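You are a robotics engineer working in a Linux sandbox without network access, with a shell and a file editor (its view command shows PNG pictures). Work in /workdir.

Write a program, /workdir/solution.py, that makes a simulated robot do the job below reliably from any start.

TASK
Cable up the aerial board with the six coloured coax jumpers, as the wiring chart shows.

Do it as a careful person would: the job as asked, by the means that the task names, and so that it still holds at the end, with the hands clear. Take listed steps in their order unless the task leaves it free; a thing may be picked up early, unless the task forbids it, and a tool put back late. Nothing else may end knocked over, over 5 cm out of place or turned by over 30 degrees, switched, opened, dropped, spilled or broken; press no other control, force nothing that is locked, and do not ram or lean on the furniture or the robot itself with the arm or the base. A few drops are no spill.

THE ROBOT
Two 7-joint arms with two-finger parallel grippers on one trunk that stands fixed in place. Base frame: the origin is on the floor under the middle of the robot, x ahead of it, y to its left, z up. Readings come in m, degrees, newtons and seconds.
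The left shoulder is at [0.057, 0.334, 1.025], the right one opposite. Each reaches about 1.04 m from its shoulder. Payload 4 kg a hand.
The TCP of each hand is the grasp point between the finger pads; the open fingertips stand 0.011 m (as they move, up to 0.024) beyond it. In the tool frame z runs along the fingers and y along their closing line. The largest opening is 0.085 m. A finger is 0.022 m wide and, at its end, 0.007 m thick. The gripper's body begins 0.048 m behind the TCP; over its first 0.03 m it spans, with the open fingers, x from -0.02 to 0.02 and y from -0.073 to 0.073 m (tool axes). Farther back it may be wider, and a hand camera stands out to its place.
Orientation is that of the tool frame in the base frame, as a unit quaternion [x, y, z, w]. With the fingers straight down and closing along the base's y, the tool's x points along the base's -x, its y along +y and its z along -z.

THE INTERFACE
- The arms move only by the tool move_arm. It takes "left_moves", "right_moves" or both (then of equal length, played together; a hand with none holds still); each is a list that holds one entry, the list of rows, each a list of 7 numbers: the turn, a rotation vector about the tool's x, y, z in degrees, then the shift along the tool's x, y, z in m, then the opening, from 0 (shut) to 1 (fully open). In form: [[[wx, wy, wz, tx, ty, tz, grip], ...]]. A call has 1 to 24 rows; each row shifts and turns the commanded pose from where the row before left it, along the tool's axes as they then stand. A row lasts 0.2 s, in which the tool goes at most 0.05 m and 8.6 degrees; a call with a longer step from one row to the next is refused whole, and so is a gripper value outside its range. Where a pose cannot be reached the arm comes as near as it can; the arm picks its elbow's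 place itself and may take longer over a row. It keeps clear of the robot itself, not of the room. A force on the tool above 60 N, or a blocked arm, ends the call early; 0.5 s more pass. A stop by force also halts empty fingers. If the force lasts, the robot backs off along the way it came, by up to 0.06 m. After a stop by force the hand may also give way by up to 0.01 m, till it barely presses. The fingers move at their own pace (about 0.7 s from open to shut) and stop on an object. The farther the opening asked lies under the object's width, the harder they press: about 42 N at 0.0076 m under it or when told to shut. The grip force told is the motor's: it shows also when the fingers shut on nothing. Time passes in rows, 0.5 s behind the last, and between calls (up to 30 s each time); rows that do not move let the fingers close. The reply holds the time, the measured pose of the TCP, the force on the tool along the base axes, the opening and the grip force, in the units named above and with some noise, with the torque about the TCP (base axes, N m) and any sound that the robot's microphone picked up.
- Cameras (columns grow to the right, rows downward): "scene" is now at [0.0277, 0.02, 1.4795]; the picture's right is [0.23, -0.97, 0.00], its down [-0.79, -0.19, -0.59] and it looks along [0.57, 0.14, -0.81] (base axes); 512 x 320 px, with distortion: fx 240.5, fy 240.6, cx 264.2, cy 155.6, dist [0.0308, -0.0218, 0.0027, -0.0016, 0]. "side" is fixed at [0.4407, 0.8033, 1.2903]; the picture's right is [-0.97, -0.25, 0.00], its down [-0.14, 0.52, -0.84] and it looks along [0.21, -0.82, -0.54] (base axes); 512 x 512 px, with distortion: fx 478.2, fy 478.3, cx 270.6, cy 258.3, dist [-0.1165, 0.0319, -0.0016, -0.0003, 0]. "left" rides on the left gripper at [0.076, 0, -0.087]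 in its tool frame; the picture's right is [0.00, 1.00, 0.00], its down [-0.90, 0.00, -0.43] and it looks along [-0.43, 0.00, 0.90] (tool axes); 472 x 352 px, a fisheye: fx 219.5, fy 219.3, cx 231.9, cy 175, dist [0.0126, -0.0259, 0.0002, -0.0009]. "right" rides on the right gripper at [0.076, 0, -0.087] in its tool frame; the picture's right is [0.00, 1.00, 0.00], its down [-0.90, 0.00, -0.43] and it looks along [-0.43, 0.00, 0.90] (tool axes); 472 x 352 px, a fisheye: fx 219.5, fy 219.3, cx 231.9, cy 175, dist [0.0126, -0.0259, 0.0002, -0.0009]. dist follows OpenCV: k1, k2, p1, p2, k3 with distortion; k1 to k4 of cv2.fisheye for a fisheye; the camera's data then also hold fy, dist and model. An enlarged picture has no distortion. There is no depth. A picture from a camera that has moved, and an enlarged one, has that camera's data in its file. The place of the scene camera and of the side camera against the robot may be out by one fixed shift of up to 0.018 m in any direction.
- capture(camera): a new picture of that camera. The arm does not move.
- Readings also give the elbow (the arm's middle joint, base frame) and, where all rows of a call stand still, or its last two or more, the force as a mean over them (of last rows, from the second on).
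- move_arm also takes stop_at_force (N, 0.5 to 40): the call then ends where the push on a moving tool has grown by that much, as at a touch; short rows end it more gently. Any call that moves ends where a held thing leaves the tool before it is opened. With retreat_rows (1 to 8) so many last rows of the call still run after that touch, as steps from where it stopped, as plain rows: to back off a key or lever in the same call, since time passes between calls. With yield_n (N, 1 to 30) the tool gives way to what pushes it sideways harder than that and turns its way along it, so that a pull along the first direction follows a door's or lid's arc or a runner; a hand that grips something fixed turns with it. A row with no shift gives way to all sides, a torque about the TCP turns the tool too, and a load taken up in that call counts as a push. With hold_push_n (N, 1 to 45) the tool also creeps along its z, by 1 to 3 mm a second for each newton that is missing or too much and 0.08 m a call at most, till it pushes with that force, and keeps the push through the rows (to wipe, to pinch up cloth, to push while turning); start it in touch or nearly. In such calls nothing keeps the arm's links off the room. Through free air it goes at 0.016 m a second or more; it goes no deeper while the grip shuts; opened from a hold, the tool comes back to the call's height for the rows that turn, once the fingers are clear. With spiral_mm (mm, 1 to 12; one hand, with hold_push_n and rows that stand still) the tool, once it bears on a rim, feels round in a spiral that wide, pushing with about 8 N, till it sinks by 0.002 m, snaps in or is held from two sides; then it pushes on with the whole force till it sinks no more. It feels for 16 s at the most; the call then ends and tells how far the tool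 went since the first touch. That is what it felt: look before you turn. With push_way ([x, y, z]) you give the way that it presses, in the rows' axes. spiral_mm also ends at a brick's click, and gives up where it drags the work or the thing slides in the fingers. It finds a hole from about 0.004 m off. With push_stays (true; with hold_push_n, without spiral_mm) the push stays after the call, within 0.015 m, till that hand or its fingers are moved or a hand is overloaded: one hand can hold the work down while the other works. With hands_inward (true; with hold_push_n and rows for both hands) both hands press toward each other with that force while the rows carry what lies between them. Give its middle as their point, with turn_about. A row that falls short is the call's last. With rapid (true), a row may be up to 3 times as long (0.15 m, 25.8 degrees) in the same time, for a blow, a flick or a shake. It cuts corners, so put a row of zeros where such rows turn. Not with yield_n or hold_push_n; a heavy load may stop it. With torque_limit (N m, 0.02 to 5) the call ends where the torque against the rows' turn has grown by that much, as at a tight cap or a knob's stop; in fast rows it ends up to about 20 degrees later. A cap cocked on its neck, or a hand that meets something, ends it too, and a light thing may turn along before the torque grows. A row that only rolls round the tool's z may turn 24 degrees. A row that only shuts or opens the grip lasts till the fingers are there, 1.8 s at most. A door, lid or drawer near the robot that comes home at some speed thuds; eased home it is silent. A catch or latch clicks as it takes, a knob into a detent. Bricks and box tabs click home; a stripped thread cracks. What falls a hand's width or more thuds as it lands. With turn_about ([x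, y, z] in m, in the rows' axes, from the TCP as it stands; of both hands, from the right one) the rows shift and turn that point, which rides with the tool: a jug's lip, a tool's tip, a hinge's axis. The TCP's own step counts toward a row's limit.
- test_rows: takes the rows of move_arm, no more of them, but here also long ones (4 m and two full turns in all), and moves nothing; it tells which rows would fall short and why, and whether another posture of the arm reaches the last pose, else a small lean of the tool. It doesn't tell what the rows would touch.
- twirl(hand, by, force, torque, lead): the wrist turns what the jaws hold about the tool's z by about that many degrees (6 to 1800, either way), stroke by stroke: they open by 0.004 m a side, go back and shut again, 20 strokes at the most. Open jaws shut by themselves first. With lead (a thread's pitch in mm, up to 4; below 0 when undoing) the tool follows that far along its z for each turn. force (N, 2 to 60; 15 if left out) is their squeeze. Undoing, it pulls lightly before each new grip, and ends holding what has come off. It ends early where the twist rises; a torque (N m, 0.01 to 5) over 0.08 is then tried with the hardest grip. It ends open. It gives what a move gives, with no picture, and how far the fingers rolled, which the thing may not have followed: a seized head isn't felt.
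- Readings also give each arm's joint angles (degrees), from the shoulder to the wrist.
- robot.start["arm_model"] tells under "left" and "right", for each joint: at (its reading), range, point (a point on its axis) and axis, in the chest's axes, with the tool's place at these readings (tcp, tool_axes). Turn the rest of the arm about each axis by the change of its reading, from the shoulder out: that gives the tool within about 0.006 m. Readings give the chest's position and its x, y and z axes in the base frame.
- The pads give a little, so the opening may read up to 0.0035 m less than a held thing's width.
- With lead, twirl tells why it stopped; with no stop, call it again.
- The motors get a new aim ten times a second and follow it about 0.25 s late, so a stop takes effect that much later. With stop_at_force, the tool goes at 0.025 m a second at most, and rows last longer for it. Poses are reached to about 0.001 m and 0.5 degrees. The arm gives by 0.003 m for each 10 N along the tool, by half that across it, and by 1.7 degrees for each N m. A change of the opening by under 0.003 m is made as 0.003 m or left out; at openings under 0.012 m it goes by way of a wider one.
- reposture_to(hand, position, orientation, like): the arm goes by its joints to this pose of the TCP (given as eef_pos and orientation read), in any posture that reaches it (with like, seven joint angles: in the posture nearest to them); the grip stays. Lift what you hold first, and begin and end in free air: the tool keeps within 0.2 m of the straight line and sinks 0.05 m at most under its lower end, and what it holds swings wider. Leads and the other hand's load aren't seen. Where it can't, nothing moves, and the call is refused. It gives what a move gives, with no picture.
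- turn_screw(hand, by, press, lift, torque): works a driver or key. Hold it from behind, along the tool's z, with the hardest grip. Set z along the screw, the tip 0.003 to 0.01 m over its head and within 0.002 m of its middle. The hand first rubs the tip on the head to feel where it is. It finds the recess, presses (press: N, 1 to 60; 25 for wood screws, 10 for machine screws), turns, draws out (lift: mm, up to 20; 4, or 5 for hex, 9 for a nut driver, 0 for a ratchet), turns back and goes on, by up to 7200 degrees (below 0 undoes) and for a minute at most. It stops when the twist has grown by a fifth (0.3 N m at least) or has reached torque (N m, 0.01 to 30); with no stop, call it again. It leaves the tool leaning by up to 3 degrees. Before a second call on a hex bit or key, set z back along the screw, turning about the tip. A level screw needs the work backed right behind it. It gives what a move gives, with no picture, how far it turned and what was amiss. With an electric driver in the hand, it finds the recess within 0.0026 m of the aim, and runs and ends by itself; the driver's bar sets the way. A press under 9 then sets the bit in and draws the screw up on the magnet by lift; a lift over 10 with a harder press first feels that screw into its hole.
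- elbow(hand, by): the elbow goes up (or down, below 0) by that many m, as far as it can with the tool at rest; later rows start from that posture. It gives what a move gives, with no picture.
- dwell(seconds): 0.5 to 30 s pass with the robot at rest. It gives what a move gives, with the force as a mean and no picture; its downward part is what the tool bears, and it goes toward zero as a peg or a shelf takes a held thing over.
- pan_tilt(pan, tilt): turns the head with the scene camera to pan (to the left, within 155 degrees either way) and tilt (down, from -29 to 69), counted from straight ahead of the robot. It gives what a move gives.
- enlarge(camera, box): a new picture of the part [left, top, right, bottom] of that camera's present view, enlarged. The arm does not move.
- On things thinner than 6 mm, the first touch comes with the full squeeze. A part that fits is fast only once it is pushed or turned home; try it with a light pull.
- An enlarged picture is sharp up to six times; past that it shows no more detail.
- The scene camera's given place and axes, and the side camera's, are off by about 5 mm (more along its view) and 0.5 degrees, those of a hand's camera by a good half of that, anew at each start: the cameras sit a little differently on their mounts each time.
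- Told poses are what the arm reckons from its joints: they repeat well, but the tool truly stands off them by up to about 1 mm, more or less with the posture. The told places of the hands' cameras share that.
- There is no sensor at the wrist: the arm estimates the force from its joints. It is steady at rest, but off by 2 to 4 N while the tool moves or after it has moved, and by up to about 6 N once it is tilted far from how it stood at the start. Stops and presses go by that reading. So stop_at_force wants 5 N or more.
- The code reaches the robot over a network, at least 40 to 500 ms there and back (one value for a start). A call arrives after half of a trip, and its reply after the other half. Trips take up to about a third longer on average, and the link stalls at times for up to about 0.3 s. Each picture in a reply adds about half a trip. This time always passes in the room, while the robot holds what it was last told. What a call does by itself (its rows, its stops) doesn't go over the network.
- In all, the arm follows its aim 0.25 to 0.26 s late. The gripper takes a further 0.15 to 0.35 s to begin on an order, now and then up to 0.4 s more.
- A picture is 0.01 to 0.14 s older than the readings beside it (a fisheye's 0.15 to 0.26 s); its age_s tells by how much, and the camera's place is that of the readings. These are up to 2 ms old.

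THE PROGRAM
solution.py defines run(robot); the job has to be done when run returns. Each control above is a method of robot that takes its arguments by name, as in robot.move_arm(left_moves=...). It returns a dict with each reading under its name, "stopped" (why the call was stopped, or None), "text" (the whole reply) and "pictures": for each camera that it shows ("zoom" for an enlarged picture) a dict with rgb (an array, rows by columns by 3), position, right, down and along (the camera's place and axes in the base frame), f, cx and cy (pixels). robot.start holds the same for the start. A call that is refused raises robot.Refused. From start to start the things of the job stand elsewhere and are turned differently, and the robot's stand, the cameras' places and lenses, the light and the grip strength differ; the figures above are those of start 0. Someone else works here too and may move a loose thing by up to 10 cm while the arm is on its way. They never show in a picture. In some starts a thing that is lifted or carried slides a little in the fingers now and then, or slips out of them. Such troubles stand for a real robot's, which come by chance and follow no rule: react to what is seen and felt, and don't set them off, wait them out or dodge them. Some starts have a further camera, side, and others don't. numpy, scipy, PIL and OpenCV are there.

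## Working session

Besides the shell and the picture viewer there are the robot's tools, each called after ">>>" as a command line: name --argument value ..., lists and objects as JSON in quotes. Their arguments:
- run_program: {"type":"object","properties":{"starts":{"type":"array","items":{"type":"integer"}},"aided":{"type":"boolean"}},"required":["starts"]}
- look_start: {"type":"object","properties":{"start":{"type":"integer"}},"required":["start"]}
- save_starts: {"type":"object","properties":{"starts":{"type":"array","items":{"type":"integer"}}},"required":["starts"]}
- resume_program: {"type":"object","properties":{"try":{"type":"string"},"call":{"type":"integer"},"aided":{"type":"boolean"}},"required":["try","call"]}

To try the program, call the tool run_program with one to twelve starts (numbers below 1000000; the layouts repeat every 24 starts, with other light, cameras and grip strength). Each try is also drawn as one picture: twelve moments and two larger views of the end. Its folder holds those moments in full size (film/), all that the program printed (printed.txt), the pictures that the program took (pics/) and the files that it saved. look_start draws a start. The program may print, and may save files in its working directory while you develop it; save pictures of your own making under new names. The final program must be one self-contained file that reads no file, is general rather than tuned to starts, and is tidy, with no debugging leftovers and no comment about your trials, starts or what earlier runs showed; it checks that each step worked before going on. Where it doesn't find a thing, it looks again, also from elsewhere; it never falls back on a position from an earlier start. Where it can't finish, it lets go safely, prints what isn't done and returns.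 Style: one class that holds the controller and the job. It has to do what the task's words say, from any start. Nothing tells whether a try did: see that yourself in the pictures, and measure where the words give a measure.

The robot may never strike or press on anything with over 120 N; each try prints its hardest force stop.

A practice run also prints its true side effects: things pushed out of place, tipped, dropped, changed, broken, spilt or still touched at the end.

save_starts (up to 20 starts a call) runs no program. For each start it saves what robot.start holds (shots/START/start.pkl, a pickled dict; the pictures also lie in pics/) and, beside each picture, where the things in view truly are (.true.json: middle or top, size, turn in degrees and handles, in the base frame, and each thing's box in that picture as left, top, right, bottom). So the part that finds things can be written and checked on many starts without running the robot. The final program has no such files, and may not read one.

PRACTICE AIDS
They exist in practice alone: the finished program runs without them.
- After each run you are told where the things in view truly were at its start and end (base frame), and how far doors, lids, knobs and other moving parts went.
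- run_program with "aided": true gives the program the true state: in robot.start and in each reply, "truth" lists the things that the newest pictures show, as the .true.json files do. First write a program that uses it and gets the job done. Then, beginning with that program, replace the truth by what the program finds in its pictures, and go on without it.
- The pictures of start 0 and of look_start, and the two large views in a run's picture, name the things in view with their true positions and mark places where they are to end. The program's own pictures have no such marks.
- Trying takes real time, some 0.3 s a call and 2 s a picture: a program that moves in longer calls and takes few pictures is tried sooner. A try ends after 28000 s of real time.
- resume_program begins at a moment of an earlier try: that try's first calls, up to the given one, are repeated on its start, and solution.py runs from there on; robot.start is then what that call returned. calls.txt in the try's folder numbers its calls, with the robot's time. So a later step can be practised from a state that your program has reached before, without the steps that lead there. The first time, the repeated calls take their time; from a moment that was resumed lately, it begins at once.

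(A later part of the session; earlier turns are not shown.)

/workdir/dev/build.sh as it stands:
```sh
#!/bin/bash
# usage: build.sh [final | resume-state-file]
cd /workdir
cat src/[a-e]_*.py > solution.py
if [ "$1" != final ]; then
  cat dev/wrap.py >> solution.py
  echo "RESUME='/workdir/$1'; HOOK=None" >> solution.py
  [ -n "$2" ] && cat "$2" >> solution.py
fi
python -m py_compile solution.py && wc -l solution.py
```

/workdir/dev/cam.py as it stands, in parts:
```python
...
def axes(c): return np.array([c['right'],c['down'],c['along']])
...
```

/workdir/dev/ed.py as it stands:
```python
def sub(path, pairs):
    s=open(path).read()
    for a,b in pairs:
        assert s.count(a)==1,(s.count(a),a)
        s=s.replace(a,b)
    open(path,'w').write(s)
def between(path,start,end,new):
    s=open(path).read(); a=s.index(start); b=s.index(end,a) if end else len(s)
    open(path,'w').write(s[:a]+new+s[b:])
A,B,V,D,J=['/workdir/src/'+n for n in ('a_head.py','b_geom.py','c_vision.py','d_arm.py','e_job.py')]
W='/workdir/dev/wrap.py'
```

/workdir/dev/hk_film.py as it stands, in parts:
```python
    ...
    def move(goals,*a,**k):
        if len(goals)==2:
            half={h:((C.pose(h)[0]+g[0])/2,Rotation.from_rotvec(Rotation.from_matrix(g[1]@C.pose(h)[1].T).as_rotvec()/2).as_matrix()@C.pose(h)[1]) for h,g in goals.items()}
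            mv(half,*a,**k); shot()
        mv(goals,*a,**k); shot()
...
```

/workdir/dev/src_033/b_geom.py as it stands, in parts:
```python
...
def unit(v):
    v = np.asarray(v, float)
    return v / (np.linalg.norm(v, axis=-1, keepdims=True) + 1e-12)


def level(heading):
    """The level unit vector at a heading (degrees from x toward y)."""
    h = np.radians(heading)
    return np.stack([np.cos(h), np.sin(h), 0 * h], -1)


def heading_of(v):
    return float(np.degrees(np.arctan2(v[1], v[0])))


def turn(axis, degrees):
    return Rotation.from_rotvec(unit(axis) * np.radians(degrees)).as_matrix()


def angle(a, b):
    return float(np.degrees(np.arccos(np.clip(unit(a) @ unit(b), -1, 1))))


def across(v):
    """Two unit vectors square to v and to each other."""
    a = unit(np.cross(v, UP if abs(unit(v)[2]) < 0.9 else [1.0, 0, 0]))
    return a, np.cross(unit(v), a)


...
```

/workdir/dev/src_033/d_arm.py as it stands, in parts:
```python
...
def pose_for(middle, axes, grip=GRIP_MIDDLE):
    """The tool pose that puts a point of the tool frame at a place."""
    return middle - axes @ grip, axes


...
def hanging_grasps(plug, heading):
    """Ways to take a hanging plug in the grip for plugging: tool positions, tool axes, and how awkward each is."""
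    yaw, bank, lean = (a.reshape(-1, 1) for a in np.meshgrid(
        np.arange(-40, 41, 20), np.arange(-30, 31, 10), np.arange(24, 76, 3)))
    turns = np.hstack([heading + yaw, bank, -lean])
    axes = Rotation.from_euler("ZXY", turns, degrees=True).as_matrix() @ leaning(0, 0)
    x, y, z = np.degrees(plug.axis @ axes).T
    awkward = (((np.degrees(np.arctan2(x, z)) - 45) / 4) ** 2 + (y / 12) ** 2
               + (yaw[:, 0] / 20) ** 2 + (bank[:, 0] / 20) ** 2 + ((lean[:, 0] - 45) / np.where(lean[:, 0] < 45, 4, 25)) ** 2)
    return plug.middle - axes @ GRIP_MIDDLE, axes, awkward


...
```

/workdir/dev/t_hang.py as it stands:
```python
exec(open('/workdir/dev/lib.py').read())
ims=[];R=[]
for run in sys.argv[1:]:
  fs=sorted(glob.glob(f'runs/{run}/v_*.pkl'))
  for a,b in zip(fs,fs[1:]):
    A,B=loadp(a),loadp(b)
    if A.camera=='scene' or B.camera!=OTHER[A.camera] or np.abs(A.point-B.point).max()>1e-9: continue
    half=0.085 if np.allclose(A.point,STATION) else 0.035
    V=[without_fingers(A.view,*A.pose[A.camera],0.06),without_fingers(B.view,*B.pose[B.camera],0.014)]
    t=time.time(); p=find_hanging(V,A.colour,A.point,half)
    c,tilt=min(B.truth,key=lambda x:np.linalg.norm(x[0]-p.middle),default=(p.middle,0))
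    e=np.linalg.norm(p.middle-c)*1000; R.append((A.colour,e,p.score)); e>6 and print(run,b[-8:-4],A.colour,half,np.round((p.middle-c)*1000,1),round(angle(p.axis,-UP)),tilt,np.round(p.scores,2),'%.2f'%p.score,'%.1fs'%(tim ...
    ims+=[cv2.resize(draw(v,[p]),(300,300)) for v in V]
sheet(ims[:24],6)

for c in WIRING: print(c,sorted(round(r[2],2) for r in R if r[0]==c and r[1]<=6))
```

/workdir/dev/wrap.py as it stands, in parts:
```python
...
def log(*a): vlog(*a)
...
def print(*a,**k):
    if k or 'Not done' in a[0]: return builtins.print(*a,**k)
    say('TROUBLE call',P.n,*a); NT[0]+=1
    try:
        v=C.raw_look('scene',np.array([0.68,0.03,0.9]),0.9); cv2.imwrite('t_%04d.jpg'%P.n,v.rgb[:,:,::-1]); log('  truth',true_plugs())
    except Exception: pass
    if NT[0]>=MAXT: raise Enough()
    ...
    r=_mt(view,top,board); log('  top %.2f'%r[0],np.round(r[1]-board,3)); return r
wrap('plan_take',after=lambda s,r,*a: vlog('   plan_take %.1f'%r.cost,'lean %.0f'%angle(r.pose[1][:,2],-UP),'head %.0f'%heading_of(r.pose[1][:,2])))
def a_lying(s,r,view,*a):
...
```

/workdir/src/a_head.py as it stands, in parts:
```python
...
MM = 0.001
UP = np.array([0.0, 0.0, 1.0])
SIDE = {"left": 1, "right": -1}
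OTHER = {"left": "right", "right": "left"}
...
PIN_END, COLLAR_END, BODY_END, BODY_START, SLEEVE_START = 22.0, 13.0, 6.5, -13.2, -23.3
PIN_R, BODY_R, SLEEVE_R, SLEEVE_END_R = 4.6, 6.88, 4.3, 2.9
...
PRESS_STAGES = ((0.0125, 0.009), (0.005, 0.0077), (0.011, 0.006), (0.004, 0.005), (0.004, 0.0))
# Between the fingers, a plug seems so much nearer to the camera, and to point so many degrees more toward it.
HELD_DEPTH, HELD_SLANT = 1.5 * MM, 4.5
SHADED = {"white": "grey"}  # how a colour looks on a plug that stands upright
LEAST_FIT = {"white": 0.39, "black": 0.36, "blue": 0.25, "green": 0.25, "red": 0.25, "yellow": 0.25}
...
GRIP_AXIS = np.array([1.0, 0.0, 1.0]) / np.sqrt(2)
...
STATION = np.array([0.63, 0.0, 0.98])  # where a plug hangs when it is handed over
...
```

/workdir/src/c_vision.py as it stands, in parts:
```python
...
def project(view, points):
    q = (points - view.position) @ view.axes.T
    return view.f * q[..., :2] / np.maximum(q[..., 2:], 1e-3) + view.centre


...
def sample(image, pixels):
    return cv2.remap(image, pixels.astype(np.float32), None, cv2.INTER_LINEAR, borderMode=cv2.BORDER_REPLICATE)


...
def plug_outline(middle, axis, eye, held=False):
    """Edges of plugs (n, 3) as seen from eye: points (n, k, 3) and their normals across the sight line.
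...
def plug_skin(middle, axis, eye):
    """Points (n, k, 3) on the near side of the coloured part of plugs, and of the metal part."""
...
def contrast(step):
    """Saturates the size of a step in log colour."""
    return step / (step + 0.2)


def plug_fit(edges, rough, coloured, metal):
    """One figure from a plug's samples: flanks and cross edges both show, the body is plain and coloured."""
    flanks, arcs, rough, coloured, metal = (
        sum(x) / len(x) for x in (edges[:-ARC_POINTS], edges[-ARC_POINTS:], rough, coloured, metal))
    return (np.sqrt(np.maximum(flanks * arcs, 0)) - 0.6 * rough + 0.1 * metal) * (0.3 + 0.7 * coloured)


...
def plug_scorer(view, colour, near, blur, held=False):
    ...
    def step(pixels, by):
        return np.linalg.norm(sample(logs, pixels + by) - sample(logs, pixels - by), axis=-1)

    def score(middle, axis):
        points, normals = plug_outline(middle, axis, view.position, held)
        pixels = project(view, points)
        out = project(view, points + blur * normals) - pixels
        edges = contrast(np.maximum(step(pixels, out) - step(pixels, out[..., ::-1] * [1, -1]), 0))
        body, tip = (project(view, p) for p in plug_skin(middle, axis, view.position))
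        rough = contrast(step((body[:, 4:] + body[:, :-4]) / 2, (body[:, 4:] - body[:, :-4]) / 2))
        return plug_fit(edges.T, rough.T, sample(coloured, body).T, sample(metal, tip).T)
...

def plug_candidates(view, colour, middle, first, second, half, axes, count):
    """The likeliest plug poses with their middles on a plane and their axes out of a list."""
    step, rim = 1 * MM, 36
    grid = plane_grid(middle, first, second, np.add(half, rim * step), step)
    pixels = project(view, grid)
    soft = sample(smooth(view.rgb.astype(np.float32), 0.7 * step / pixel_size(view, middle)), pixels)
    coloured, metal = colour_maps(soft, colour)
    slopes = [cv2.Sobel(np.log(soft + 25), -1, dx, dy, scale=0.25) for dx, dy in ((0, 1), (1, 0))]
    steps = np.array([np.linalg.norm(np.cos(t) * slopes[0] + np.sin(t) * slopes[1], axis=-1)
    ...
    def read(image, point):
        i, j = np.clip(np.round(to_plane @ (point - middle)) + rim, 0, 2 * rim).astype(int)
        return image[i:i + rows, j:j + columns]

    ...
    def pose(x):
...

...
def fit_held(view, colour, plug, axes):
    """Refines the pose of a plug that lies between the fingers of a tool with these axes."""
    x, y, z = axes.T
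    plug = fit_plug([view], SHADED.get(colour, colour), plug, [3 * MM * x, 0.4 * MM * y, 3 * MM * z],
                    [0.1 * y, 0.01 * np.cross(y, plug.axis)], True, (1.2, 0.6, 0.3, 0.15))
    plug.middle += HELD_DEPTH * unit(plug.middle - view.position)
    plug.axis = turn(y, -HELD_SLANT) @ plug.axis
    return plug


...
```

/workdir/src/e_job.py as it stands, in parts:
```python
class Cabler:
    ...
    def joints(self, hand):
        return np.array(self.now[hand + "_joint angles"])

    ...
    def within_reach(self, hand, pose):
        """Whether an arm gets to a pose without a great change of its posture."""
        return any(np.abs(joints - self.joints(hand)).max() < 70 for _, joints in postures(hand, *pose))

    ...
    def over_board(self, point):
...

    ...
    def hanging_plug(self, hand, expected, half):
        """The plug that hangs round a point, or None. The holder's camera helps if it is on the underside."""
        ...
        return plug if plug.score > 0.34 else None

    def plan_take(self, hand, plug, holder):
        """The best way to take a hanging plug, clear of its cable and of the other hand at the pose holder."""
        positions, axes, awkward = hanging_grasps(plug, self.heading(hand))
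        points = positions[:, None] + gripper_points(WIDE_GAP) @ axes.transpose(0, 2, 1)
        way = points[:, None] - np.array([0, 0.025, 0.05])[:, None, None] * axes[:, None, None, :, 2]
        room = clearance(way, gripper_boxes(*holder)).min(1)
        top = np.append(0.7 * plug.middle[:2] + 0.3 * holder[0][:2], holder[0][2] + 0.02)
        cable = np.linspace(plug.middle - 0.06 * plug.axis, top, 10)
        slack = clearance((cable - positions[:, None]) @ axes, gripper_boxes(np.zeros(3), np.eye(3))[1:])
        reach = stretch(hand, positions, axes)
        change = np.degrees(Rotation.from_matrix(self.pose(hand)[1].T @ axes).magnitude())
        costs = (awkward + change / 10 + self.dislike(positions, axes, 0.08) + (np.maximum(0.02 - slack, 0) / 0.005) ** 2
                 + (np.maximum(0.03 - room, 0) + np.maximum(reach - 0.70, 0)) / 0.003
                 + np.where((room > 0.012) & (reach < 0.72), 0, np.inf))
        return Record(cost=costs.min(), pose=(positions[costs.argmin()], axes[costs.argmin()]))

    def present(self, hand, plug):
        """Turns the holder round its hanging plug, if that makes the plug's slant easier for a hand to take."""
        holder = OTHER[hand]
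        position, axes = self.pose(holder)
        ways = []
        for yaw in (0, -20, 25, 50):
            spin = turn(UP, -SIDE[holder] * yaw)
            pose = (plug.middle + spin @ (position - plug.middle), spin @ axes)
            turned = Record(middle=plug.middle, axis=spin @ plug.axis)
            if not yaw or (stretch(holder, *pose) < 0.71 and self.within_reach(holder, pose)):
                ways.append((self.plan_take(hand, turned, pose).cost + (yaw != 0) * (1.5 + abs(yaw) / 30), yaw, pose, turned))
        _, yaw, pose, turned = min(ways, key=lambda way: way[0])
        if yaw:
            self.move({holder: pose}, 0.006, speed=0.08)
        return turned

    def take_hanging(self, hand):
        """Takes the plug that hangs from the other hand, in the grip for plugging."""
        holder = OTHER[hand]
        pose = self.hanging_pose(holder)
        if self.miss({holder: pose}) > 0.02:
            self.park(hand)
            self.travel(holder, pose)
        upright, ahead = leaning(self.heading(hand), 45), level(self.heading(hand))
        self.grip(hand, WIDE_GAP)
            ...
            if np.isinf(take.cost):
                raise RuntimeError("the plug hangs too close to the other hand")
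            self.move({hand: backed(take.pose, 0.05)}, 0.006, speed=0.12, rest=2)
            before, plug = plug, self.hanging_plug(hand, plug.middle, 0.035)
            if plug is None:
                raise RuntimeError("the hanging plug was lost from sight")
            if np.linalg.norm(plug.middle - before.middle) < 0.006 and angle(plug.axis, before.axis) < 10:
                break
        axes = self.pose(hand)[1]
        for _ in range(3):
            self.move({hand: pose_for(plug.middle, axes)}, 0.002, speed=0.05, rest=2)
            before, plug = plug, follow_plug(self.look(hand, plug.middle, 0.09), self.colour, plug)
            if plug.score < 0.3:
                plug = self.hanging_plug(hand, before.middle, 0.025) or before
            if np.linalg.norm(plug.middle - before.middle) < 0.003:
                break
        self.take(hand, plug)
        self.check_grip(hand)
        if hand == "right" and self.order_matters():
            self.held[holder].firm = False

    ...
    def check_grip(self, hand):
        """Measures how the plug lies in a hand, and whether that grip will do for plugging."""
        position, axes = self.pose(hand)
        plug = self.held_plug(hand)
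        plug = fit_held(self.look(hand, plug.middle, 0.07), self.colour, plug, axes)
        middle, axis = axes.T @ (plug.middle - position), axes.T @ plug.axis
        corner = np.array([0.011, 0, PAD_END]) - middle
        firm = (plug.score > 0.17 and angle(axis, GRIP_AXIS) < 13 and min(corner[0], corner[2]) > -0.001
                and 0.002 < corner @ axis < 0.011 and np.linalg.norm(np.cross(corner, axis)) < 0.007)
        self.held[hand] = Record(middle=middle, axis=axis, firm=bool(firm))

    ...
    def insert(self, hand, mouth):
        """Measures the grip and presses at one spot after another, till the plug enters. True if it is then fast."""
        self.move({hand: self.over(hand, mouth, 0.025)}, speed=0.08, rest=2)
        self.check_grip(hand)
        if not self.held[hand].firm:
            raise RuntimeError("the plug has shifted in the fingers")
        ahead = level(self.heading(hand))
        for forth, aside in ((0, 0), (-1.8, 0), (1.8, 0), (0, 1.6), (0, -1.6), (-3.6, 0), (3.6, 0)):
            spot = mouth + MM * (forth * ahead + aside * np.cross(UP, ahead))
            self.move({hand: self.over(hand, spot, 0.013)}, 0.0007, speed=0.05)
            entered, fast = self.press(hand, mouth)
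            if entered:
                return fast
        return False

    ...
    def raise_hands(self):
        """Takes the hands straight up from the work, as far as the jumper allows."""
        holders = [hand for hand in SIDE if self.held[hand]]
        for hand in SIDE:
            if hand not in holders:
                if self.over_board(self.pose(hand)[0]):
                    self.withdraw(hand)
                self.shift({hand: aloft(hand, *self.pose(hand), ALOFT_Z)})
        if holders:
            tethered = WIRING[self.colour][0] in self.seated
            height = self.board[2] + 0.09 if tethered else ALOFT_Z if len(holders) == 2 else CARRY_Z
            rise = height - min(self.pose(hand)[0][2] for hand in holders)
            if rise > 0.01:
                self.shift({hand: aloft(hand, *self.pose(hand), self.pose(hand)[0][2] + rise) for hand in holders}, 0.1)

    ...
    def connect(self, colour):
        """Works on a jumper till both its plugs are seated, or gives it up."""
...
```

View /workdir/v/m.png

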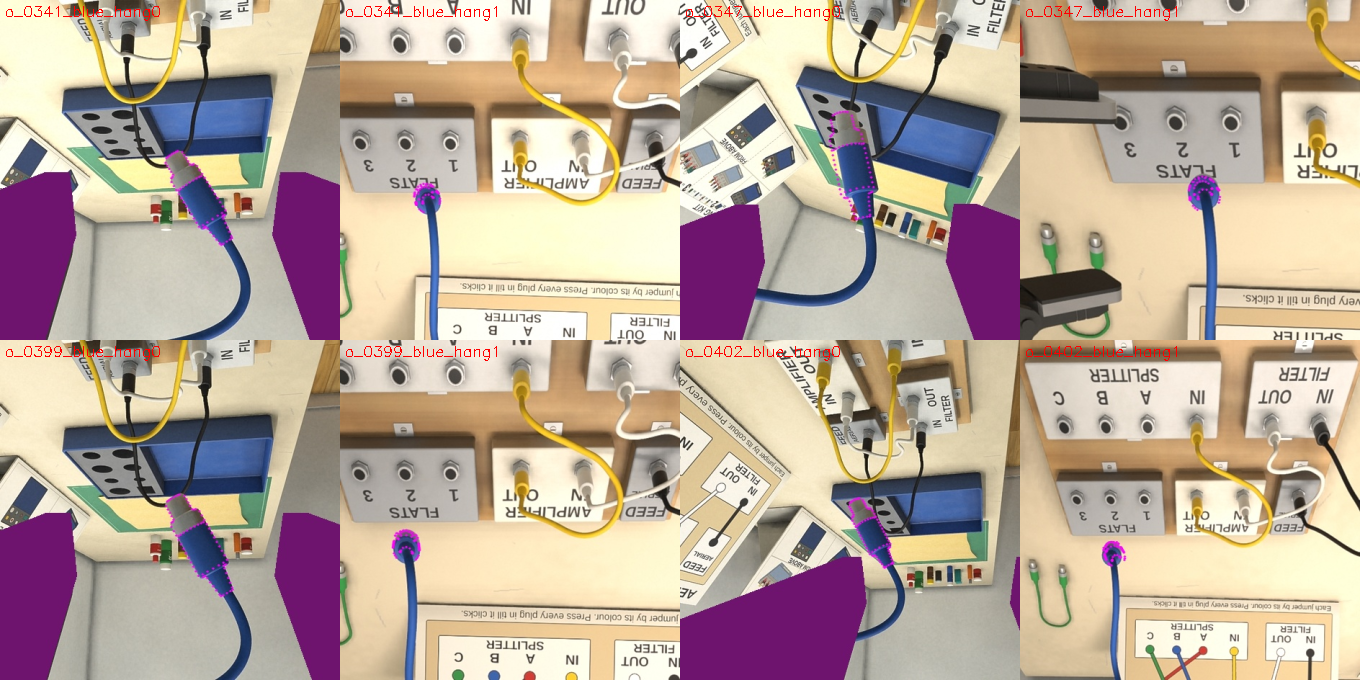

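```bash
cd /workdir; cat > dev/t_push.py <<'EOF'
import re,sys,glob,numpy as np
rows=[]
for f in sorted(sum((glob.glob(f'/workdir/runs/{r}_start*/log.txt') for r in sys.argv[1:]),[])):
    L=open(f).read().split('\n'); cur=None
    for l in L:
        w=l.split()
        if len(w)<3: continue
        if w[2]=='take_hanging': cur=dict(run=f.split('/')[-2],call=w[0],hand=w[3],fol=[],axis=None)
        elif w[2]=='==' : col=w[4]; cur=None
        elif cur is None: continue
        elif w[2]=='hanging' and w[3]!='None':
            v=re.findall(r'\[([^\]]*)\]',l); cur['axis']=np.array(v[1].split(),float) if not cur['fol'] else cur['axis']
        elif w[2]=='plan_take': cur['plan']=(float(w[3]),float(w[5]),float(w[7]))
        elif w[2]=='follow': cur['fol'].append(np.linalg.norm(np.array(re.findall(r'\[([^\]]*)\]',l)[0].split(),float)))
        elif w[2]=='held':
            cur['ang']=float(l.split('ang')[1].split()[0]); cur['firm']='True' in l; cur['col']=col; cur['score']=float(l.split('score')[1].split()[0]); rows.append(cur); cur=None
print(len(rows))
for r in rows:
    a=r['axis']; h=np.radians(r['plan'][2]); fw=a[0]*np.cos(h)+a[1]*np.sin(h); sd=-a[0]*np.sin(h)+a[1]*np.cos(h)
    r['fw']=np.degrees(np.arcsin(fw)); r['sd']=np.degrees(np.arcsin(sd))
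for r in sorted(rows,key=lambda r:r['fw'])[:45]:
    print(r['run'],r['call'],r['hand'][0],r['col'][:3],'fw %.0f sd %.0f'%(r['fw'],r['sd']),r['plan'],np.round(r['fol']),r['ang'],r['firm'],r['score'])
print('pushed',[(r['run'][-7:],r['call'],round(r['fw']),np.round(r['fol']).tolist()) for r in rows if r['fol'] and r['fol'][0]>5 ])
print('not firm',sum(not r['firm'] for r in rows))
EOF
python dev/t_push.py 034 035
```

```text
156
035_start16 367 r blu fw -17 sd 22 (17.0, 37.0, 113.0) [ 3.  2. 10.] 55.1 True 0.3
035_start16 340 r blu fw -16 sd 21 (15.2, 37.0, 113.0) [6. 2. 9.] 63.8 False 0.39
035_start18 82 l bla fw -14 sd -8 (7.9, 39.0, -79.0) [0.] 49.6 True 0.56
035_start15 82 l bla fw -14 sd -7 (7.6, 39.0, -79.0) [1.] 50.6 True 0.59
035_start16 82 l bla fw -14 sd -8 (7.8, 39.0, -80.0) [0.] 51.3 True 0.51
035_start14 162 r whi fw -14 sd 6 (7.5, 39.0, 81.0) [0.] 54.9 True 0.42
034_start3 166 r whi fw -14 sd 1 (7.3, 39.0, 83.0) [1.] 54.2 True 0.46
035_start12 82 l bla fw -14 sd -7 (7.5, 39.0, -84.0) [0.] 51.4 True 0.54
035_start17 82 l bla fw -13 sd -9 (7.5, 39.0, -80.0) [0.] 49.4 True 0.51
034_start6 170 r whi fw -13 sd -0 (6.9, 39.0, 83.0) [0.] 50.7 True 0.44
035_start14 82 l bla fw -13 sd -9 (7.5, 39.0, -79.0) [0.] 50.3 True 0.59
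035_start18 629 r red fw -13 sd 9 (7.7, 39.0, 81.0) [0.] 50.1 True 0.5
034_start3 82 l bla fw -13 sd -8 (7.4, 39.0, -77.0) [0.] 48.9 True 0.59
034_start1 250 l yel fw -13 sd -7 (7.1, 39.0, -4.0) [0.] 50.1 True 0.56
035_start14 498 r gre fw -13 sd 9 (8.4, 43.0, 112.0) [0.] 56.5 True 0.45
034_start4 82 l bla fw -13 sd -9 (7.4, 39.0, -78.0) [1.] 49.8 True 0.51
034_start6 557 r red fw -13 sd 8 (7.4, 39.0, 83.0) [0.] 48.7 True 0.55
034_start1 82 l bla fw -13 sd -11 (5.8, 43.0, -95.0) [0.] 53.2 True 0.54
035_start14 604 r red fw -12 sd 11 (5.8, 43.0, 92.0) [0.] 57.6 True 0.58
035_start19 557 r red fw -12 sd 11 (5.6, 43.0, 93.0) [0.] 56.3 True 0.55
035_start17 419 r gre fw -12 sd 4 (5.7, 42.0, 80.0) [1.] 51.3 True 0.58
034_start3 541 r red fw -12 sd 8 (6.4, 42.0, 83.0) [0.] 54.3 True 0.54
035_start15 166 r whi fw -11 sd -4 (5.6, 42.0, 81.0) [1.] 52.4 True 0.49
035_start12 443 l gre fw -11 sd 4 (5.5, 42.0, -4.0) [1.] 50.2 True 0.51
034_start4 167 l whi fw -11 sd -10 (6.5, 42.0, 2.0) [1.] 50.9 True 0.46
035_start19 170 r whi fw -11 sd 6 (5.5, 42.0, 82.0) [0.] 49.8 True 0.49
034_start6 152 l whi fw -11 sd -6 (5.8, 42.0, 3.0) [1.] 48.7 True 0.44
034_start4 252 l yel fw -10 sd -13 (7.8, 40.0, -10.0) [0.] 51.5 True 0.62
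035_start18 418 r blu fw -10 sd -1 (4.8, 42.0, 81.0) [0.] 49.9 True 0.52
035_start19 354 r blu fw -9 sd 15 (7.4, 40.0, 94.0) [0.] 49.9 True 0.61
034_start4 420 r gre fw -9 sd 13 (6.9, 43.0, 93.0) [0.] 51.3 True 0.56
034_start3 434 r gre fw -9 sd 14 (7.2, 43.0, 94.0) [1.] 55.8 True 0.59
034_start6 273 l yel fw -9 sd -14 (6.5, 43.0, -8.0) [1.] 55.8 True 0.56
034_start6 449 r gre fw -9 sd 14 (6.9, 43.0, 94.0) [0.] 52.0 True 0.6
035_start17 401 l gre fw -9 sd -6 (4.7, 42.0, -0.0) [0.] 46.3 True 0.53
035_start13 422 l gre fw -9 sd -7 (5.0, 42.0, -3.0) [0.] 49.0 True 0.45
035_start12 530 l red fw -9 sd -17 (7.5, 40.0, -16.0) [0.] 46.9 True 0.6
035_start14 144 l whi fw -9 sd -6 (4.7, 42.0, 1.0) [0.] 46.8 True 0.33
035_start13 443 r gre fw -9 sd 15 (6.6, 43.0, 88.0) [0.] 51.4 True 0.57
034_start1 232 r yel fw -8 sd 7 (4.8, 42.0, 76.0) [0.] 49.7 True 0.52
034_start4 231 r yel fw -8 sd 6 (4.7, 42.0, 82.0) [0.] 50.1 True 0.55
034_start1 474 r gre fw -8 sd 1 (4.4, 42.0, 76.0) [1.] 48.8 True 0.54
035_start18 332 r yel fw -8 sd 6 (4.7, 42.0, 81.0) [0.] 48.8 True 0.52
034_start3 148 l whi fw -8 sd -5 (4.5, 42.0, 3.0) [1.] 49.1 True 0.52
035_start12 144 r whi fw -8 sd 6 (4.6, 42.0, 76.0) [0.] 50.7 True 0.37
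pushed [('start16', '340', -16, [6.0, 2.0, 9.0])]
not firm 1
```

```bash
cd /workdir; cat runs/03[2-5]_start*/log.txt | awk '$3=="take_hanging"{n=0} $3=="follow" && n==0 {n=1; print}' | python -c "
import sys,re,numpy as np
R=[]
for l in sys.stdin:
    v=np.array(re.findall(r'\[([^\]]*)\]',l)[0].split(),float); s=float(l.split(']')[1].split()[0]); R.append((np.linalg.norm(v),s,l.strip()))
print(len(R),np.percentile([r[0] for r in R],[50,90,95,98,99]),np.percentile([r[1] for r in R],[0,1,2,5,10,50]))
for r in R:
    if r[0]>1.8 or r[1]<0.36: print(r[2])
"; dev/L 035_start16 335 380 170; grep -h plan_take runs/035_start16/log.txt | awk '$1>=340 && $1<=380'
```

```text
213 [0.33166248 0.72663084 0.8797683  2.02032691 3.85284704] [0.2    0.2636 0.3524 0.446  0.492  0.63  ]
94 154   follow [-0.5 -0.4  0.6] 0.35 terr [-3.7  0.5  5.6] tilt 11
350 582   follow [-5.1 -3.3 -5.8] 0.23 terr [ 15.7  -2.7 -31.9] tilt 29
156 267   follow [ 0.2 -0.1 -0.1] 0.29 terr [ 1.6 -0.4 -2.3] tilt 9
91 153   follow [-1.6  0.2 -1.6] 0.61 terr [ 0.5  0.3 -3.4] tilt 22
354 622   follow [-3.6 -2.2 -3.6] 0.20 terr [ 14.2  -2.7 -26.9] tilt 27
381 657   follow [-3.  -1.1 -0.9] 0.26 terr [ 16.2  -1.1 -20.5] tilt 27
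552 890   follow [-1.4 -0.7 -3.6] 0.64
335 595   held left [ 5.  -0.8 20.7] ang 49.3 True score 0.37 tilt 8 terr [-0.   0.1 -0.8] tilt 9
335 595 == step blue {'left': True, 'right': False} 6
335 595 hand_over right
340 605 == step blue {'left': True, 'right': None} 6
340 605 take_hanging right
345 609   hanging [ 0.6036 -0.0113  0.9967] [-0.2149 -0.3891 -0.8958] 26 [0.56 0.57] err [-0.4  0.7  1.7] tilt 26 1.2s
349 615   hanging [ 0.604  -0.0109  0.9965] [-0.2228 -0.3864 -0.895 ] 26 [0.62 0.58] err [0.  1.1 1.5] tilt 26 1.0s
352 618   hanging [ 0.6042 -0.0109  0.9962] [-0.2205 -0.3915 -0.8934] 27 [0.63 0.54] err [0.2 1.1 1.2] tilt 26 1.0s
354 622   follow [-3.6 -2.2 -3.6] 0.20 terr [ 14.2  -2.7 -26.9] tilt 27
356 622   hanging [0.5903 0.016  0.9814] [-0.2247 -0.3801 -0.8972] 26 [0.54 0.58] err [0.3 1.  0.4] tilt 27 0.9s
358 626   follow [ 0.2 -0.5 -1.5] 0.07 terr [12.9 -5.7 -1.8] tilt 24
360 626   hanging [0.5834 0.0278 0.9876] [-0.0003 -0.4039 -0.9148] 24 [0.57 0.39] err [-0.6  0.8  0.6] tilt 24 0.9s
362 630   follow [ 8.8  2.  -0.6] 0.33 terr [-8.6  2.4  9.3] tilt 24
363 632   took right 0.0133 [ 3.3 -0.  19.5]
364 632   held right [ 7.8 -0.  19.1] ang 63.8 False score 0.39 tilt 29 terr [-8.3  0.4 13.8] tilt 23
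364 632 == step blue {'left': False, 'right': False} 6
364 632 hand_over right
367 639 == step blue {'left': False, 'right': None} 6
367 639 take_hanging right
372 644   hanging [ 0.6004 -0.0133  0.98  ] [-0.2206 -0.4131 -0.8835] 28 [0.63 0.59] err [-0.6  0.7  1. ] tilt 28 1.3s
376 650   hanging [ 0.6006 -0.0131  0.9798] [-0.2246 -0.4006 -0.8883] 27 [0.57 0.57] err [-0.4  0.9  0.8] tilt 28 1.0s
379 654   hanging [ 0.6006 -0.0133  0.9796] [-0.2249 -0.4169 -0.8807] 28 [0.67 0.54] err [-0.4  0.7  0.6] tilt 28 1.0s
345 609    plan_take 17.3 lean 37 head 113
345 609    plan_take 25.1 lean 36 head 120
345 609    plan_take 10.7 lean 43 head 111
346 612    plan_take 10.7 lean 43 head 111
349 615    plan_take 15.2 lean 37 head 113
372 644    plan_take 19.5 lean 34 head 115
372 644    plan_take 26.0 lean 34 head 115
372 644    plan_take 11.4 lean 46 head 121
373 648    plan_take 11.4 lean 46 head 121
376 650    plan_take 17.0 lean 37 head 113
```

```bash
cd /workdir; cat > dev/t_probe.py <<'EOF'
import re,sys,glob,numpy as np,collections
R=collections.defaultdict(list)
for f in sorted(sum((glob.glob(f'/workdir/runs/{r}_start*/log.txt') for r in sys.argv[1:]),[])):
    cur=None
    for l in open(f):
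        w=l.split()
        if len(w)<3: continue
        if w[2]=='plug_in': cur=dict(hand=w[3],name=' '.join(w[4:]),n=0,run=f.split('/')[-2],call=w[0],off=[])
        elif cur is None: continue
        elif w[2]=='held': cur['ang']=float(l.split('ang')[1].split()[0])
        elif w[2]=='probe': cur['n']+=1
        elif w[2]=='nudge' and 'snap' in l: cur['off']=[float(x) for x in l.split('off')[1].split()[:2]]
        elif w[2]=='seated': R[(cur['hand'],cur['name'])].append(cur); cur=None
for k,v in sorted(R.items()):
    o=np.array([c['off'] for c in v if c['off']]); print(k,[c['n'] for c in v],np.round(o.mean(0),1),np.round(o.std(0),1))
EOF
python dev/t_probe.py 032 033 034 035
```

```text
('left', 'AMPLIFIER IN') [1, 1, 1, 1, 1] [-0.5 -0.4] [0.8 0.1]
('left', 'FEED AERIAL') [1, 1, 1, 1, 1, 1, 1, 1, 1, 1, 1, 1, 1, 1, 1, 1] [-0.4 -0.2] [0.5 0.2]
('left', 'FILTER OUT') [1, 1, 1, 1, 2, 1, 1, 1, 1, 1, 1, 1] [-1.   0.2] [0.7 0.3]
('left', 'SPLITTER A') [1, 1, 1, 1, 1, 1, 1, 1, 1, 1, 1, 1, 1, 1] [-0.5  0.2] [0.4 0.2]
('left', 'SPLITTER B') [3, 1, 1, 1, 1, 1, 1, 1, 1, 1, 1, 1, 1, 1] [0.3 0.3] [0.8 0.2]
('left', 'SPLITTER C') [1, 1, 1, 2, 1, 1, 3, 1, 1, 1, 1, 1, 1, 1] [-0.4  0.3] [0.9 0.2]
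('left', 'SPLITTER IN') [1, 1, 1, 1, 1, 1, 1, 1, 2, 1, 2, 1, 1, 1, 1, 1, 1] [-0.6  0.2] [0.9 0.2]
('right', 'AMPLIFIER IN') [1, 1, 1, 1, 1, 2, 1, 1, 1, 1, 1, 1, 2, 1] [-1.2 -0.1] [0.7 0.3]
('right', 'AMPLIFIER OUT') [2, 1, 1, 1, 1, 1, 1, 1, 1, 1, 1, 1, 1, 1, 1, 1, 1] [-0.4  0.1] [0.5 0.3]
('right', 'FILTER IN') [1, 1, 1, 13, 1, 1, 1, 2, 1, 1, 1, 1, 1, 1, 6, 2] [-1.4 -0.3] [1.4 0.4]
('right', 'FILTER OUT') [2, 1, 1, 1, 1] [-1.  -0.1] [0.6 0.2]
('right', 'FLATS 1') [1, 1, 1, 1, 2, 1, 1, 1, 1, 1, 1, 1, 1, 1] [-0.3  0. ] [0.9 0.2]
('right', 'FLATS 2') [1, 1, 1, 1, 1, 2, 1, 2, 1, 1, 2, 1, 1, 1] [-0.9 -0. ] [1.1 0.3]
('right', 'FLATS 3') [1, 1, 1, 1, 1, 1, 1, 1, 1, 1, 6, 1, 1, 2] [-0.6  0.1] [0.9 0.3]
```

```bash
cd /workdir; cat >> dev/t_probe.py <<'EOF'
for k,v in R.items():
    for c in v:
        if c['n']>=2: print(k,c['run'],c['call'],c['n'],c['off'],c['ang'])
EOF
python dev/t_probe.py 032 033 034 035 | tail -n +15
```

```text
('right', 'FILTER OUT') 032_start8 116 2 [-2.1, 0.2] 50.7
('right', 'AMPLIFIER OUT') 032_start8 189 2 [-1.2, 0.4] 48.8
('left', 'SPLITTER IN') 034_start6 303 2 [-2.8, 0.1] 55.6
('left', 'SPLITTER IN') 035_start13 297 2 [-2.7, -0.0] 56.7
('right', 'FLATS 1') 034_start1 397 2 [-2.7, 0.4] 56.4
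('left', 'SPLITTER B') 033_start1 368 3 [2.4, 0.0] 49.0
('right', 'FILTER IN') 033_start8 370 13 [-4.8, -1.1] 52.7
('right', 'FILTER IN') 034_start6 112 2 [-1.8, 0.2] 49.9
('right', 'FILTER IN') 035_start18 111 6 [-5.0, -0.1] 53.0
('right', 'FILTER IN') 035_start19 112 2 [-2.3, -0.9] 51.4
('right', 'FLATS 2') 034_start3 466 2 [-2.2, -0.0] 55.2
('right', 'FLATS 2') 034_start6 481 2 [-2.1, -0.3] 51.7
('right', 'FLATS 2') 035_start14 531 2 [-3.3, -0.1] 56.5
('left', 'SPLITTER C') 033_start8 511 2 [-2.4, 0.7] 56.6
('left', 'SPLITTER C') 034_start4 467 3 [1.9, 0.3] 44.7
('right', 'FLATS 3') 035_start14 620 6 [-3.1, 0.2] 57.4
('right', 'FLATS 3') 035_start19 573 2 [-1.7, -0.6] 56.4
('right', 'AMPLIFIER IN') 035_start13 196 2 [-1.7, -0.1] 49.1
('right', 'AMPLIFIER IN') 035_start18 276 2 [-2.5, -0.5] 48.1
('left', 'FILTER OUT') 035_start12 195 2 [-2.7, 0.7] 50.4
```

```bash
cd /workdir; cat >> dev/t_probe.py <<'EOF'
X=np.array([(c['ang'],c['off'][0],k[1] in('FEED AERIAL','FILTER IN'),k[0]=='right') for k,v in R.items() for c in v if c['off']])
for lo,hi in((30,44),(44,47),(47,49),(49,51),(51,53),(53,55),(55,60)):
    m=(X[:,0]>=lo)&(X[:,0]<hi); print('B',lo,hi,m.sum(),np.round(np.percentile(X[m,1],[5,25,50,75,95]),1) if m.any() else '')
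A=np.column_stack([np.ones(len(X)),X[:,0]-50,X[:,2],X[:,3]]); c=np.linalg.lstsq(A,X[:,1],rcond=None)[0]; print('B',c,np.std(X[:,1]),np.std(X[:,1]-A@c))
EOF
python dev/t_probe.py 032 033 034 035 | grep '^B'
```

```text
B 30 44 0 
B 44 47 22 [-1.  -0.7 -0.3  0.4  0.9]
B 47 49 84 [-1.3 -0.8 -0.3  0.   0.8]
B 49 51 54 [-1.8 -1.1 -0.8 -0.4  0.4]
B 51 53 16 [-2.9 -1.7 -0.9 -0.5 -0. ]
B 53 55 2 [-4.8 -3.8 -2.6 -1.3 -0.3]
B 55 60 8 [-3.2 -2.9 -2.7 -2.4 -1.9]
B [-0.64087446 -0.25570781 -0.33426442 -0.30403171] 0.9551191405011943 0.7391388141237194
```

```bash
cd /workdir; cat runs/03[2-5]_start*/log.txt | awk '$3=="plug_in"{n=0} $3=="held" && n==0 {n=1; print}' | grep terr | sed 's/\[ */[/g' | python -c "
import sys,re,numpy as np
R=[]
for l in sys.stdin:
    if 'plug_in' in l: continue
    a=float(l.split('ang')[1].split()[0]); t=[float(x.split()[0]) for x in l.split('tilt')[1:]]; e=np.array(re.findall(r'\[([^\]]*)\]',l)[-1].split(),float)
    if np.abs(e).max()<10: R.append((a,*t,*e,float(l.split('score')[1].split()[0])))
R=np.array(R)
for lo,hi in((40,47),(47,49),(49,51),(51,53),(53,55),(55,60)):
    m=(R[:,0]>=lo)&(R[:,0]<hi); print(lo,hi,m.sum(),np.round(R[m].mean(0),2),np.round(R[m].std(0),1))
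print(R[R[:,0]>53])
"
```

```text
40 47 19 [45.95  1.37  1.21 -0.2   0.36 -0.52  0.48] [1.1 1.6 0.6 1.1 1.4 1.5 0.1]
47 49 74 [48.14  0.95  1.16 -0.28  0.18 -0.75  0.5 ] [0.5 1.  0.9 1.  1.4 1.4 0.1]
49 51 51 [ 4.985e+01  1.410e+00  1.690e+00  1.000e-02  1.400e-01 -1.150e+00
  5.000e-01] [0.6 1.8 1.8 1.  1.  1.3 0.1]
51 53 10 [ 5.157e+01  1.600e+00  1.600e+00  6.700e-01  1.000e-02 -1.990e+00
  5.000e-01] [0.4 1.6 0.8 0.9 1.1 0.9 0.1]
53 55 2 [53.    3.5   1.5   1.2   0.   -2.7   0.55] [0.  3.5 0.5 1.1 0.4 1.  0.1]
55 60 6 [56.75  1.67  1.83  1.18  0.1  -2.73  0.5 ] [0.8 2.  0.7 1.1 0.5 1.1 0. ]
[[56.4   1.    3.    1.    0.2  -1.9   0.54]
 [55.6   0.    2.    0.4   0.5  -3.4   0.42]
 [56.7   6.    1.    0.8   0.5  -2.4   0.47]
 [57.4   1.    2.    0.2  -1.   -1.3   0.55]
 [58.    1.    1.    1.1   0.5  -2.8   0.53]
 [56.4   1.    2.    3.6  -0.1  -4.6   0.5 ]]
```

```bash
cd /workdir; cp -r src dev/src_035; cat > /tmp/e.py <<'EOF'
exec(open('/workdir/dev/ed.py').read())
sub(A,[('''# Between the fingers, a plug seems so much nearer to the camera, and to point so many degrees more toward it.
HELD_DEPTH, HELD_SLANT = 1.5 * MM, 4.5
''','''# Between the fingers, a plug seems to point so many degrees more toward the camera than it does. It also seems
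# nearer, by an amount (m) that goes with its angle to the fingers.
HELD_SLANT = 4.5
HELD_DEPTH = ((47, 57), (0.0017, 0.004))
''')])
sub(V,[('''    plug.middle += HELD_DEPTH * unit(plug.middle - view.position)
    plug.axis = turn(y, -HELD_SLANT) @ plug.axis
''','''    plug.axis = turn(y, -HELD_SLANT) @ plug.axis
    plug.middle += np.interp(angle(plug.axis, z), *HELD_DEPTH) * unit(plug.middle - view.position)
''')])
between(V,'    def score(middle, axis):','def plug_candidates','''    def edges(points, normals):
        pixels = project(view, points)
        out = project(view, points + blur * normals) - pixels
        return contrast(np.maximum(step(pixels, out) - step(pixels, out[..., ::-1] * [1, -1]), 0))

    def end_on(middle, axis):
        """From behind, a plug is a coloured disc."""
        ring = level(np.arange(0, 360, 15))[:, :2] @ across(near - view.position)
        ends = np.where(axis @ ring.T > 0, COLLAR_END, BODY_START)[..., None] * axis[:, None]
        face = project(view, middle[:, None] + MM * (BODY_START * axis[:, None] + 0.75 * BODY_R * ring))
        return edges(middle[:, None] + MM * (ends + BODY_R * ring), ring).mean(1) * sample(coloured, face).mean(1)

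    def score(middle, axis):
        body, tip = (project(view, p) for p in plug_skin(middle, axis, view.position))
        rough = contrast(step((body[:, 4:] + body[:, :-4]) / 2, (body[:, 4:] - body[:, :-4]) / 2))
        fit = plug_fit(edges(*plug_outline(middle, axis, view.position, held)).T, rough.T,
                       sample(coloured, body).T, sample(metal, tip).T)
        behind = np.clip((axis @ unit(near - view.position) - 0.94) / 0.04, 0, 1)
        return np.maximum(fit, 0.7 * behind * end_on(middle, axis)) if behind.any() else fit
    return score


''')
sub(D,[('np.arange(-40, 41, 20), np.arange(-30, 31, 10)','np.arange(-60, 61, 20), np.arange(-30, 31, 10)')])
sub(J,[('''        return Record(cost=costs.min(), pose=(positions[costs.argmin()], axes[costs.argmin()]))
''','''        for k in np.argsort(costs)[:60]:
            if self.within_reach(hand, (positions[k], axes[k])):
                return Record(cost=costs[k], pose=(positions[k], axes[k]))
        return Record(cost=np.inf)
'''),
('np.abs(joints - self.joints(hand)).max() < 70','np.abs(joints - self.joints(hand)).max() < 110'),
('''        axes = self.pose(hand)[1]
        for _ in range(3):
            self.move({hand: pose_for(plug.middle, axes)}, 0.002, speed=0.05, rest=2)
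''','''        axes, hung = self.pose(hand)[1], plug.middle
        for _ in range(3):
            self.move({hand: pose_for(plug.middle, axes)}, 0.002, speed=0.05, rest=2)
'''),
('''                plug = self.hanging_plug(hand, before.middle, 0.025) or before
''','''                plug = self.hanging_plug(hand, before.middle, 0.035) or before
            if np.linalg.norm(plug.middle - hung) > 0.012:
                raise RuntimeError("the hanging plug gave way before the hand")
'''),
('''        firm = (plug.score > 0.17 and angle(axis, GRIP_AXIS) < 13 and min(corner[0], corner[2]) > -0.001
''','''        slack = 14.5 if self.held[hand].firm else 13
        firm = (plug.score > 0.17 and angle(axis, GRIP_AXIS) < slack and min(corner[0], corner[2]) > -0.001
'''),
('((0, 0), (-1.8, 0), (1.8, 0), (0, 1.6), (0, -1.6), (-3.6, 0), (3.6, 0))','((0, 0), (-1.8, 0), (1.8, 0), (-3.6, 0), (3.6, 0), (0, 1.6), (0, -1.6))'),
('''                if self.over_board(self.pose(hand)[0]):
''','''                if self.over_board(self.pose(hand)[0]) or np.linalg.norm(self.pose(hand)[0] - STATION) < 0.2:
'''),
])
between(J,'    def present(self, hand, plug):','    def take_hanging','''    def present(self, hand, plug):
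        """Brings both hands nearer to the trunk, if a hand can then get at a slanting plug from a better side."""
        way = -0.13 * level(0)
        goals = {name: (self.pose(name)[0] + way, self.pose(name)[1]) for name in SIDE}
        nearer = Record(middle=plug.middle + way, axis=plug.axis)
        if (all(self.within_reach(name, goal) for name, goal in goals.items())
                and self.plan_take(hand, nearer, goals[OTHER[hand]]).cost + 2
                < self.plan_take(hand, plug, self.pose(OTHER[hand])).cost):
            self.move(goals, 0.006, speed=0.08)
            return nearer
        return plug

''')
sub(W,[("'lean %.0f'%angle(r.pose[1][:,2],-UP),'head %.0f'%heading_of(r.pose[1][:,2])))","*(('lean %.0f'%angle(r.pose[1][:,2],-UP),'head %.0f'%heading_of(r.pose[1][:,2]),'yaw %.0f'%(heading_of(r.pose[1][:,1])-90)) if hasattr(r,'pose') else ())))")])
EOF
python /tmp/e.py; python dev/t_hang.py 035_start15 035_start14 035_start16 034_start1 | cut -c1-250
```

```text
035_start15 0404 blue 0.085 [  1.2  47.6 -82.4] 22 29 [0.05 0.28] 0.09 1.8s
035_start15 0405 blue 0.085 [  1.2  47.6 -82.4] 22 29 [0.29 0.06] 0.09 1.7s
035_start15 0417 blue 0.085 [ 11.1  27.8 -52.5] 9 29 [0.05 0.28] 0.09 1.9s
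035_start15 0423 blue 0.085 [  1.3  47.8 -82.4] 21 29 [0.06 0.26] 0.09 1.9s
035_start15 0424 blue 0.085 [ 15.8  52.7 -84.3] 20 29 [0.22 0.08] 0.12 1.9s
035_start15 0471 blue 0.085 [ -3.2  42.1 -87.8] 22 29 [0.06 0.27] 0.09 1.8s
035_start15 0472 blue 0.085 [ 12.3  46.5 -89.8] 23 29 [0.2  0.08] 0.11 1.8s
035_start15 0490 blue 0.085 [ -3.2  41.6 -87.9] 21 29 [0.05 0.25] 0.09 1.7s
035_start15 0491 blue 0.085 [ 12.8  44.7 -89.6] 19 29 [0.21 0.07] 0.10 1.7s
035_start15 0535 blue 0.085 [ -1.5  48.9 -88.4] 22 29 [0.05 0.28] 0.09 1.8s
035_start15 0536 blue 0.085 [ 14.8  52.  -90. ] 19 29 [0.25 0.08] 0.12 1.7s
035_start16 0405 blue 0.085 [   4.5   97.7 -179.2] 25 22 [0.14 0.06] 0.08 1.7s
035_start16 0407 blue 0.085 [  52.3   89.4 -188.6] 27 4 [0.06 0.12] 0.08 1.7s
035_start16 0408 blue 0.085 [  52.3   89.4 -188.7] 27 4 [0.12 0.06] 0.08 1.7s
035_start16 0410 blue 0.085 [  23.4   29.8 -201.6] 18 22 [0.09 0.08] 0.09 1.8s
035_start16 0411 blue 0.085 [  -5.4   65.1 -197.2] 24 22 [0.12 0.06] 0.08 1.7s
035_start16 0413 blue 0.085 [  -0.7   89.7 -194.9] 12 22 [0.07 0.06] 0.06 1.7s
035_start16 0414 blue 0.085 [  13.7  132.7 -223.6] 13 22 [0.09 0.08] 0.09 1.7s
black [0.55, 0.57, 0.58, 0.6, 0.62, 0.62, 0.64, 0.65, 0.65, 0.65, 0.66, 0.66, 0.67, 0.67, 0.71, 0.74]
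white [0.46, 0.48, 0.49, 0.49, 0.5, 0.5, 0.51, 0.51, 0.53, 0.53, 0.53, 0.53, 0.53, 0.54, 0.54, 0.55, 0.56, 0.56, 0.56, 0.57, 0.59, 0.6]
yellow [0.56, 0.57, 0.59, 0.6, 0.62, 0.62, 0.63, 0.64, 0.64, 0.65, 0.65, 0.65, 0.65, 0.66, 0.67, 0.67]
blue [0.35, 0.39, 0.4, 0.43, 0.44, 0.45, 0.46, 0.46, 0.46, 0.47, 0.47, 0.47, 0.47, 0.48, 0.48, 0.48, 0.48, 0.48, 0.5, 0.5, 0.5, 0.5, 0.5, 0.51, 0.51, 0.51, 0.51, 0.51, 0.51, 0.52, 0.52, 0.52, 0.52, 0.53, 0.53, 0.53, 0.54, 0.54, 0.55, 0.55, 0.56, 0.56
green [0.57, 0.59, 0.59, 0.6, 0.6, 0.62, 0.63, 0.63, 0.64, 0.64, 0.67, 0.69]
red [0.61, 0.62, 0.62, 0.64, 0.65, 0.65, 0.66, 0.67]
```

```bash
cd /workdir; cat > /tmp/hook.py <<'EOF'
def HOOK(C): C.connect(C.colour)
EOF
dev/build.sh runs/035_start16/s_0340.pkl /tmp/hook.py
```

```text
1562 solution.py
```

>>> resume_program --try "035_start16" --call 340 --aided true

```text
start 16: the program ran to its end; ended at 731 s after 80 calls; force stops 0; side effects: none; picture: runs/041_start16/film.png
truly, at the start (base frame, m): black coax jumper middle [0.548, 0.276, 0.743]; black coax plug middle [0.637, 0.275, 0.747], turned -83.0 degrees; black coax plug middle [0.623, 0.229, 0.747], turned 71.0 degrees; white coax jumper middle [0.819, -0.064, 0.745]; white coax plug middle [0.86, -0.143, 0.747], turned 17.0 degrees; white coax plug middle [0.805, -0.153, 0.747], turned 7.0 degrees; yellow coax jumper middle [0.823, 0.321, 0.743]; yellow coax plug middle [0.751, 0.271, 0.747], turned -70.0 degrees; yellow coax plug middle [0.733, 0.316, 0.747], turned -85.0 degrees; red coax jumper middle [0.594, -0.29, 0.743]; red coax plug middle [0.676, -0.255, 0.747], turned -81.0 degrees; red coax plug middle [0.682, -0.303, 0.747], turned -81.0 degrees; blue coax jumper middle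 [0.824, -0.025, 0.745]; blue coax plug middle [0.835, 0.065, 0.747], turned 166.0 degrees; blue coax plug middle [0.88, 0.043, 0.747], turned 158.0 degrees; green coax jumper middle [0.884, -0.281, 0.743]
truly, at the end (base frame, m): black coax jumper middle [0.663, 0.166, 0.882]; black coax plug middle [0.699, 0.144, 0.803], turned 133.0 degrees; black coax plug middle [0.62, 0.145, 0.803], turned 138.0 degrees; white coax jumper middle [0.656, 0.078, 0.887]; white coax plug middle [0.62, 0.093, 0.803], turned -126.0 degrees; white coax plug middle [0.699, 0.072, 0.803], turned -114.0 degrees; yellow coax jumper middle [0.658, 0.042, 0.873]; yellow coax plug middle [0.619, 0.011, 0.803], turned -138.0 degrees; yellow coax plug middle [0.699, 0.013, 0.803], turned -135.0 degrees; red coax jumper middle [0.594, -0.29, 0.743]; red coax plug middle [0.676, -0.255, 0.747], turned -81.0 degrees; red coax plug middle [0.682, -0.303, 0.747], turned -81.0 degrees; blue coax jumper middle [0.662, -0.106, 0.865]; blue coax plug middle [0.618, -0.089, 0.803], turned -76.0 degrees; blue coax plug middle [0.699, -0.055, 0.803], turned 169.0 degrees; green coax jumper middle [0.884, -0.281, 0.743]
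TROUBLE call 352 blue jumper: the fingers did not shut on the jumper
end: calls 420 clock 730.1 seated 8
```

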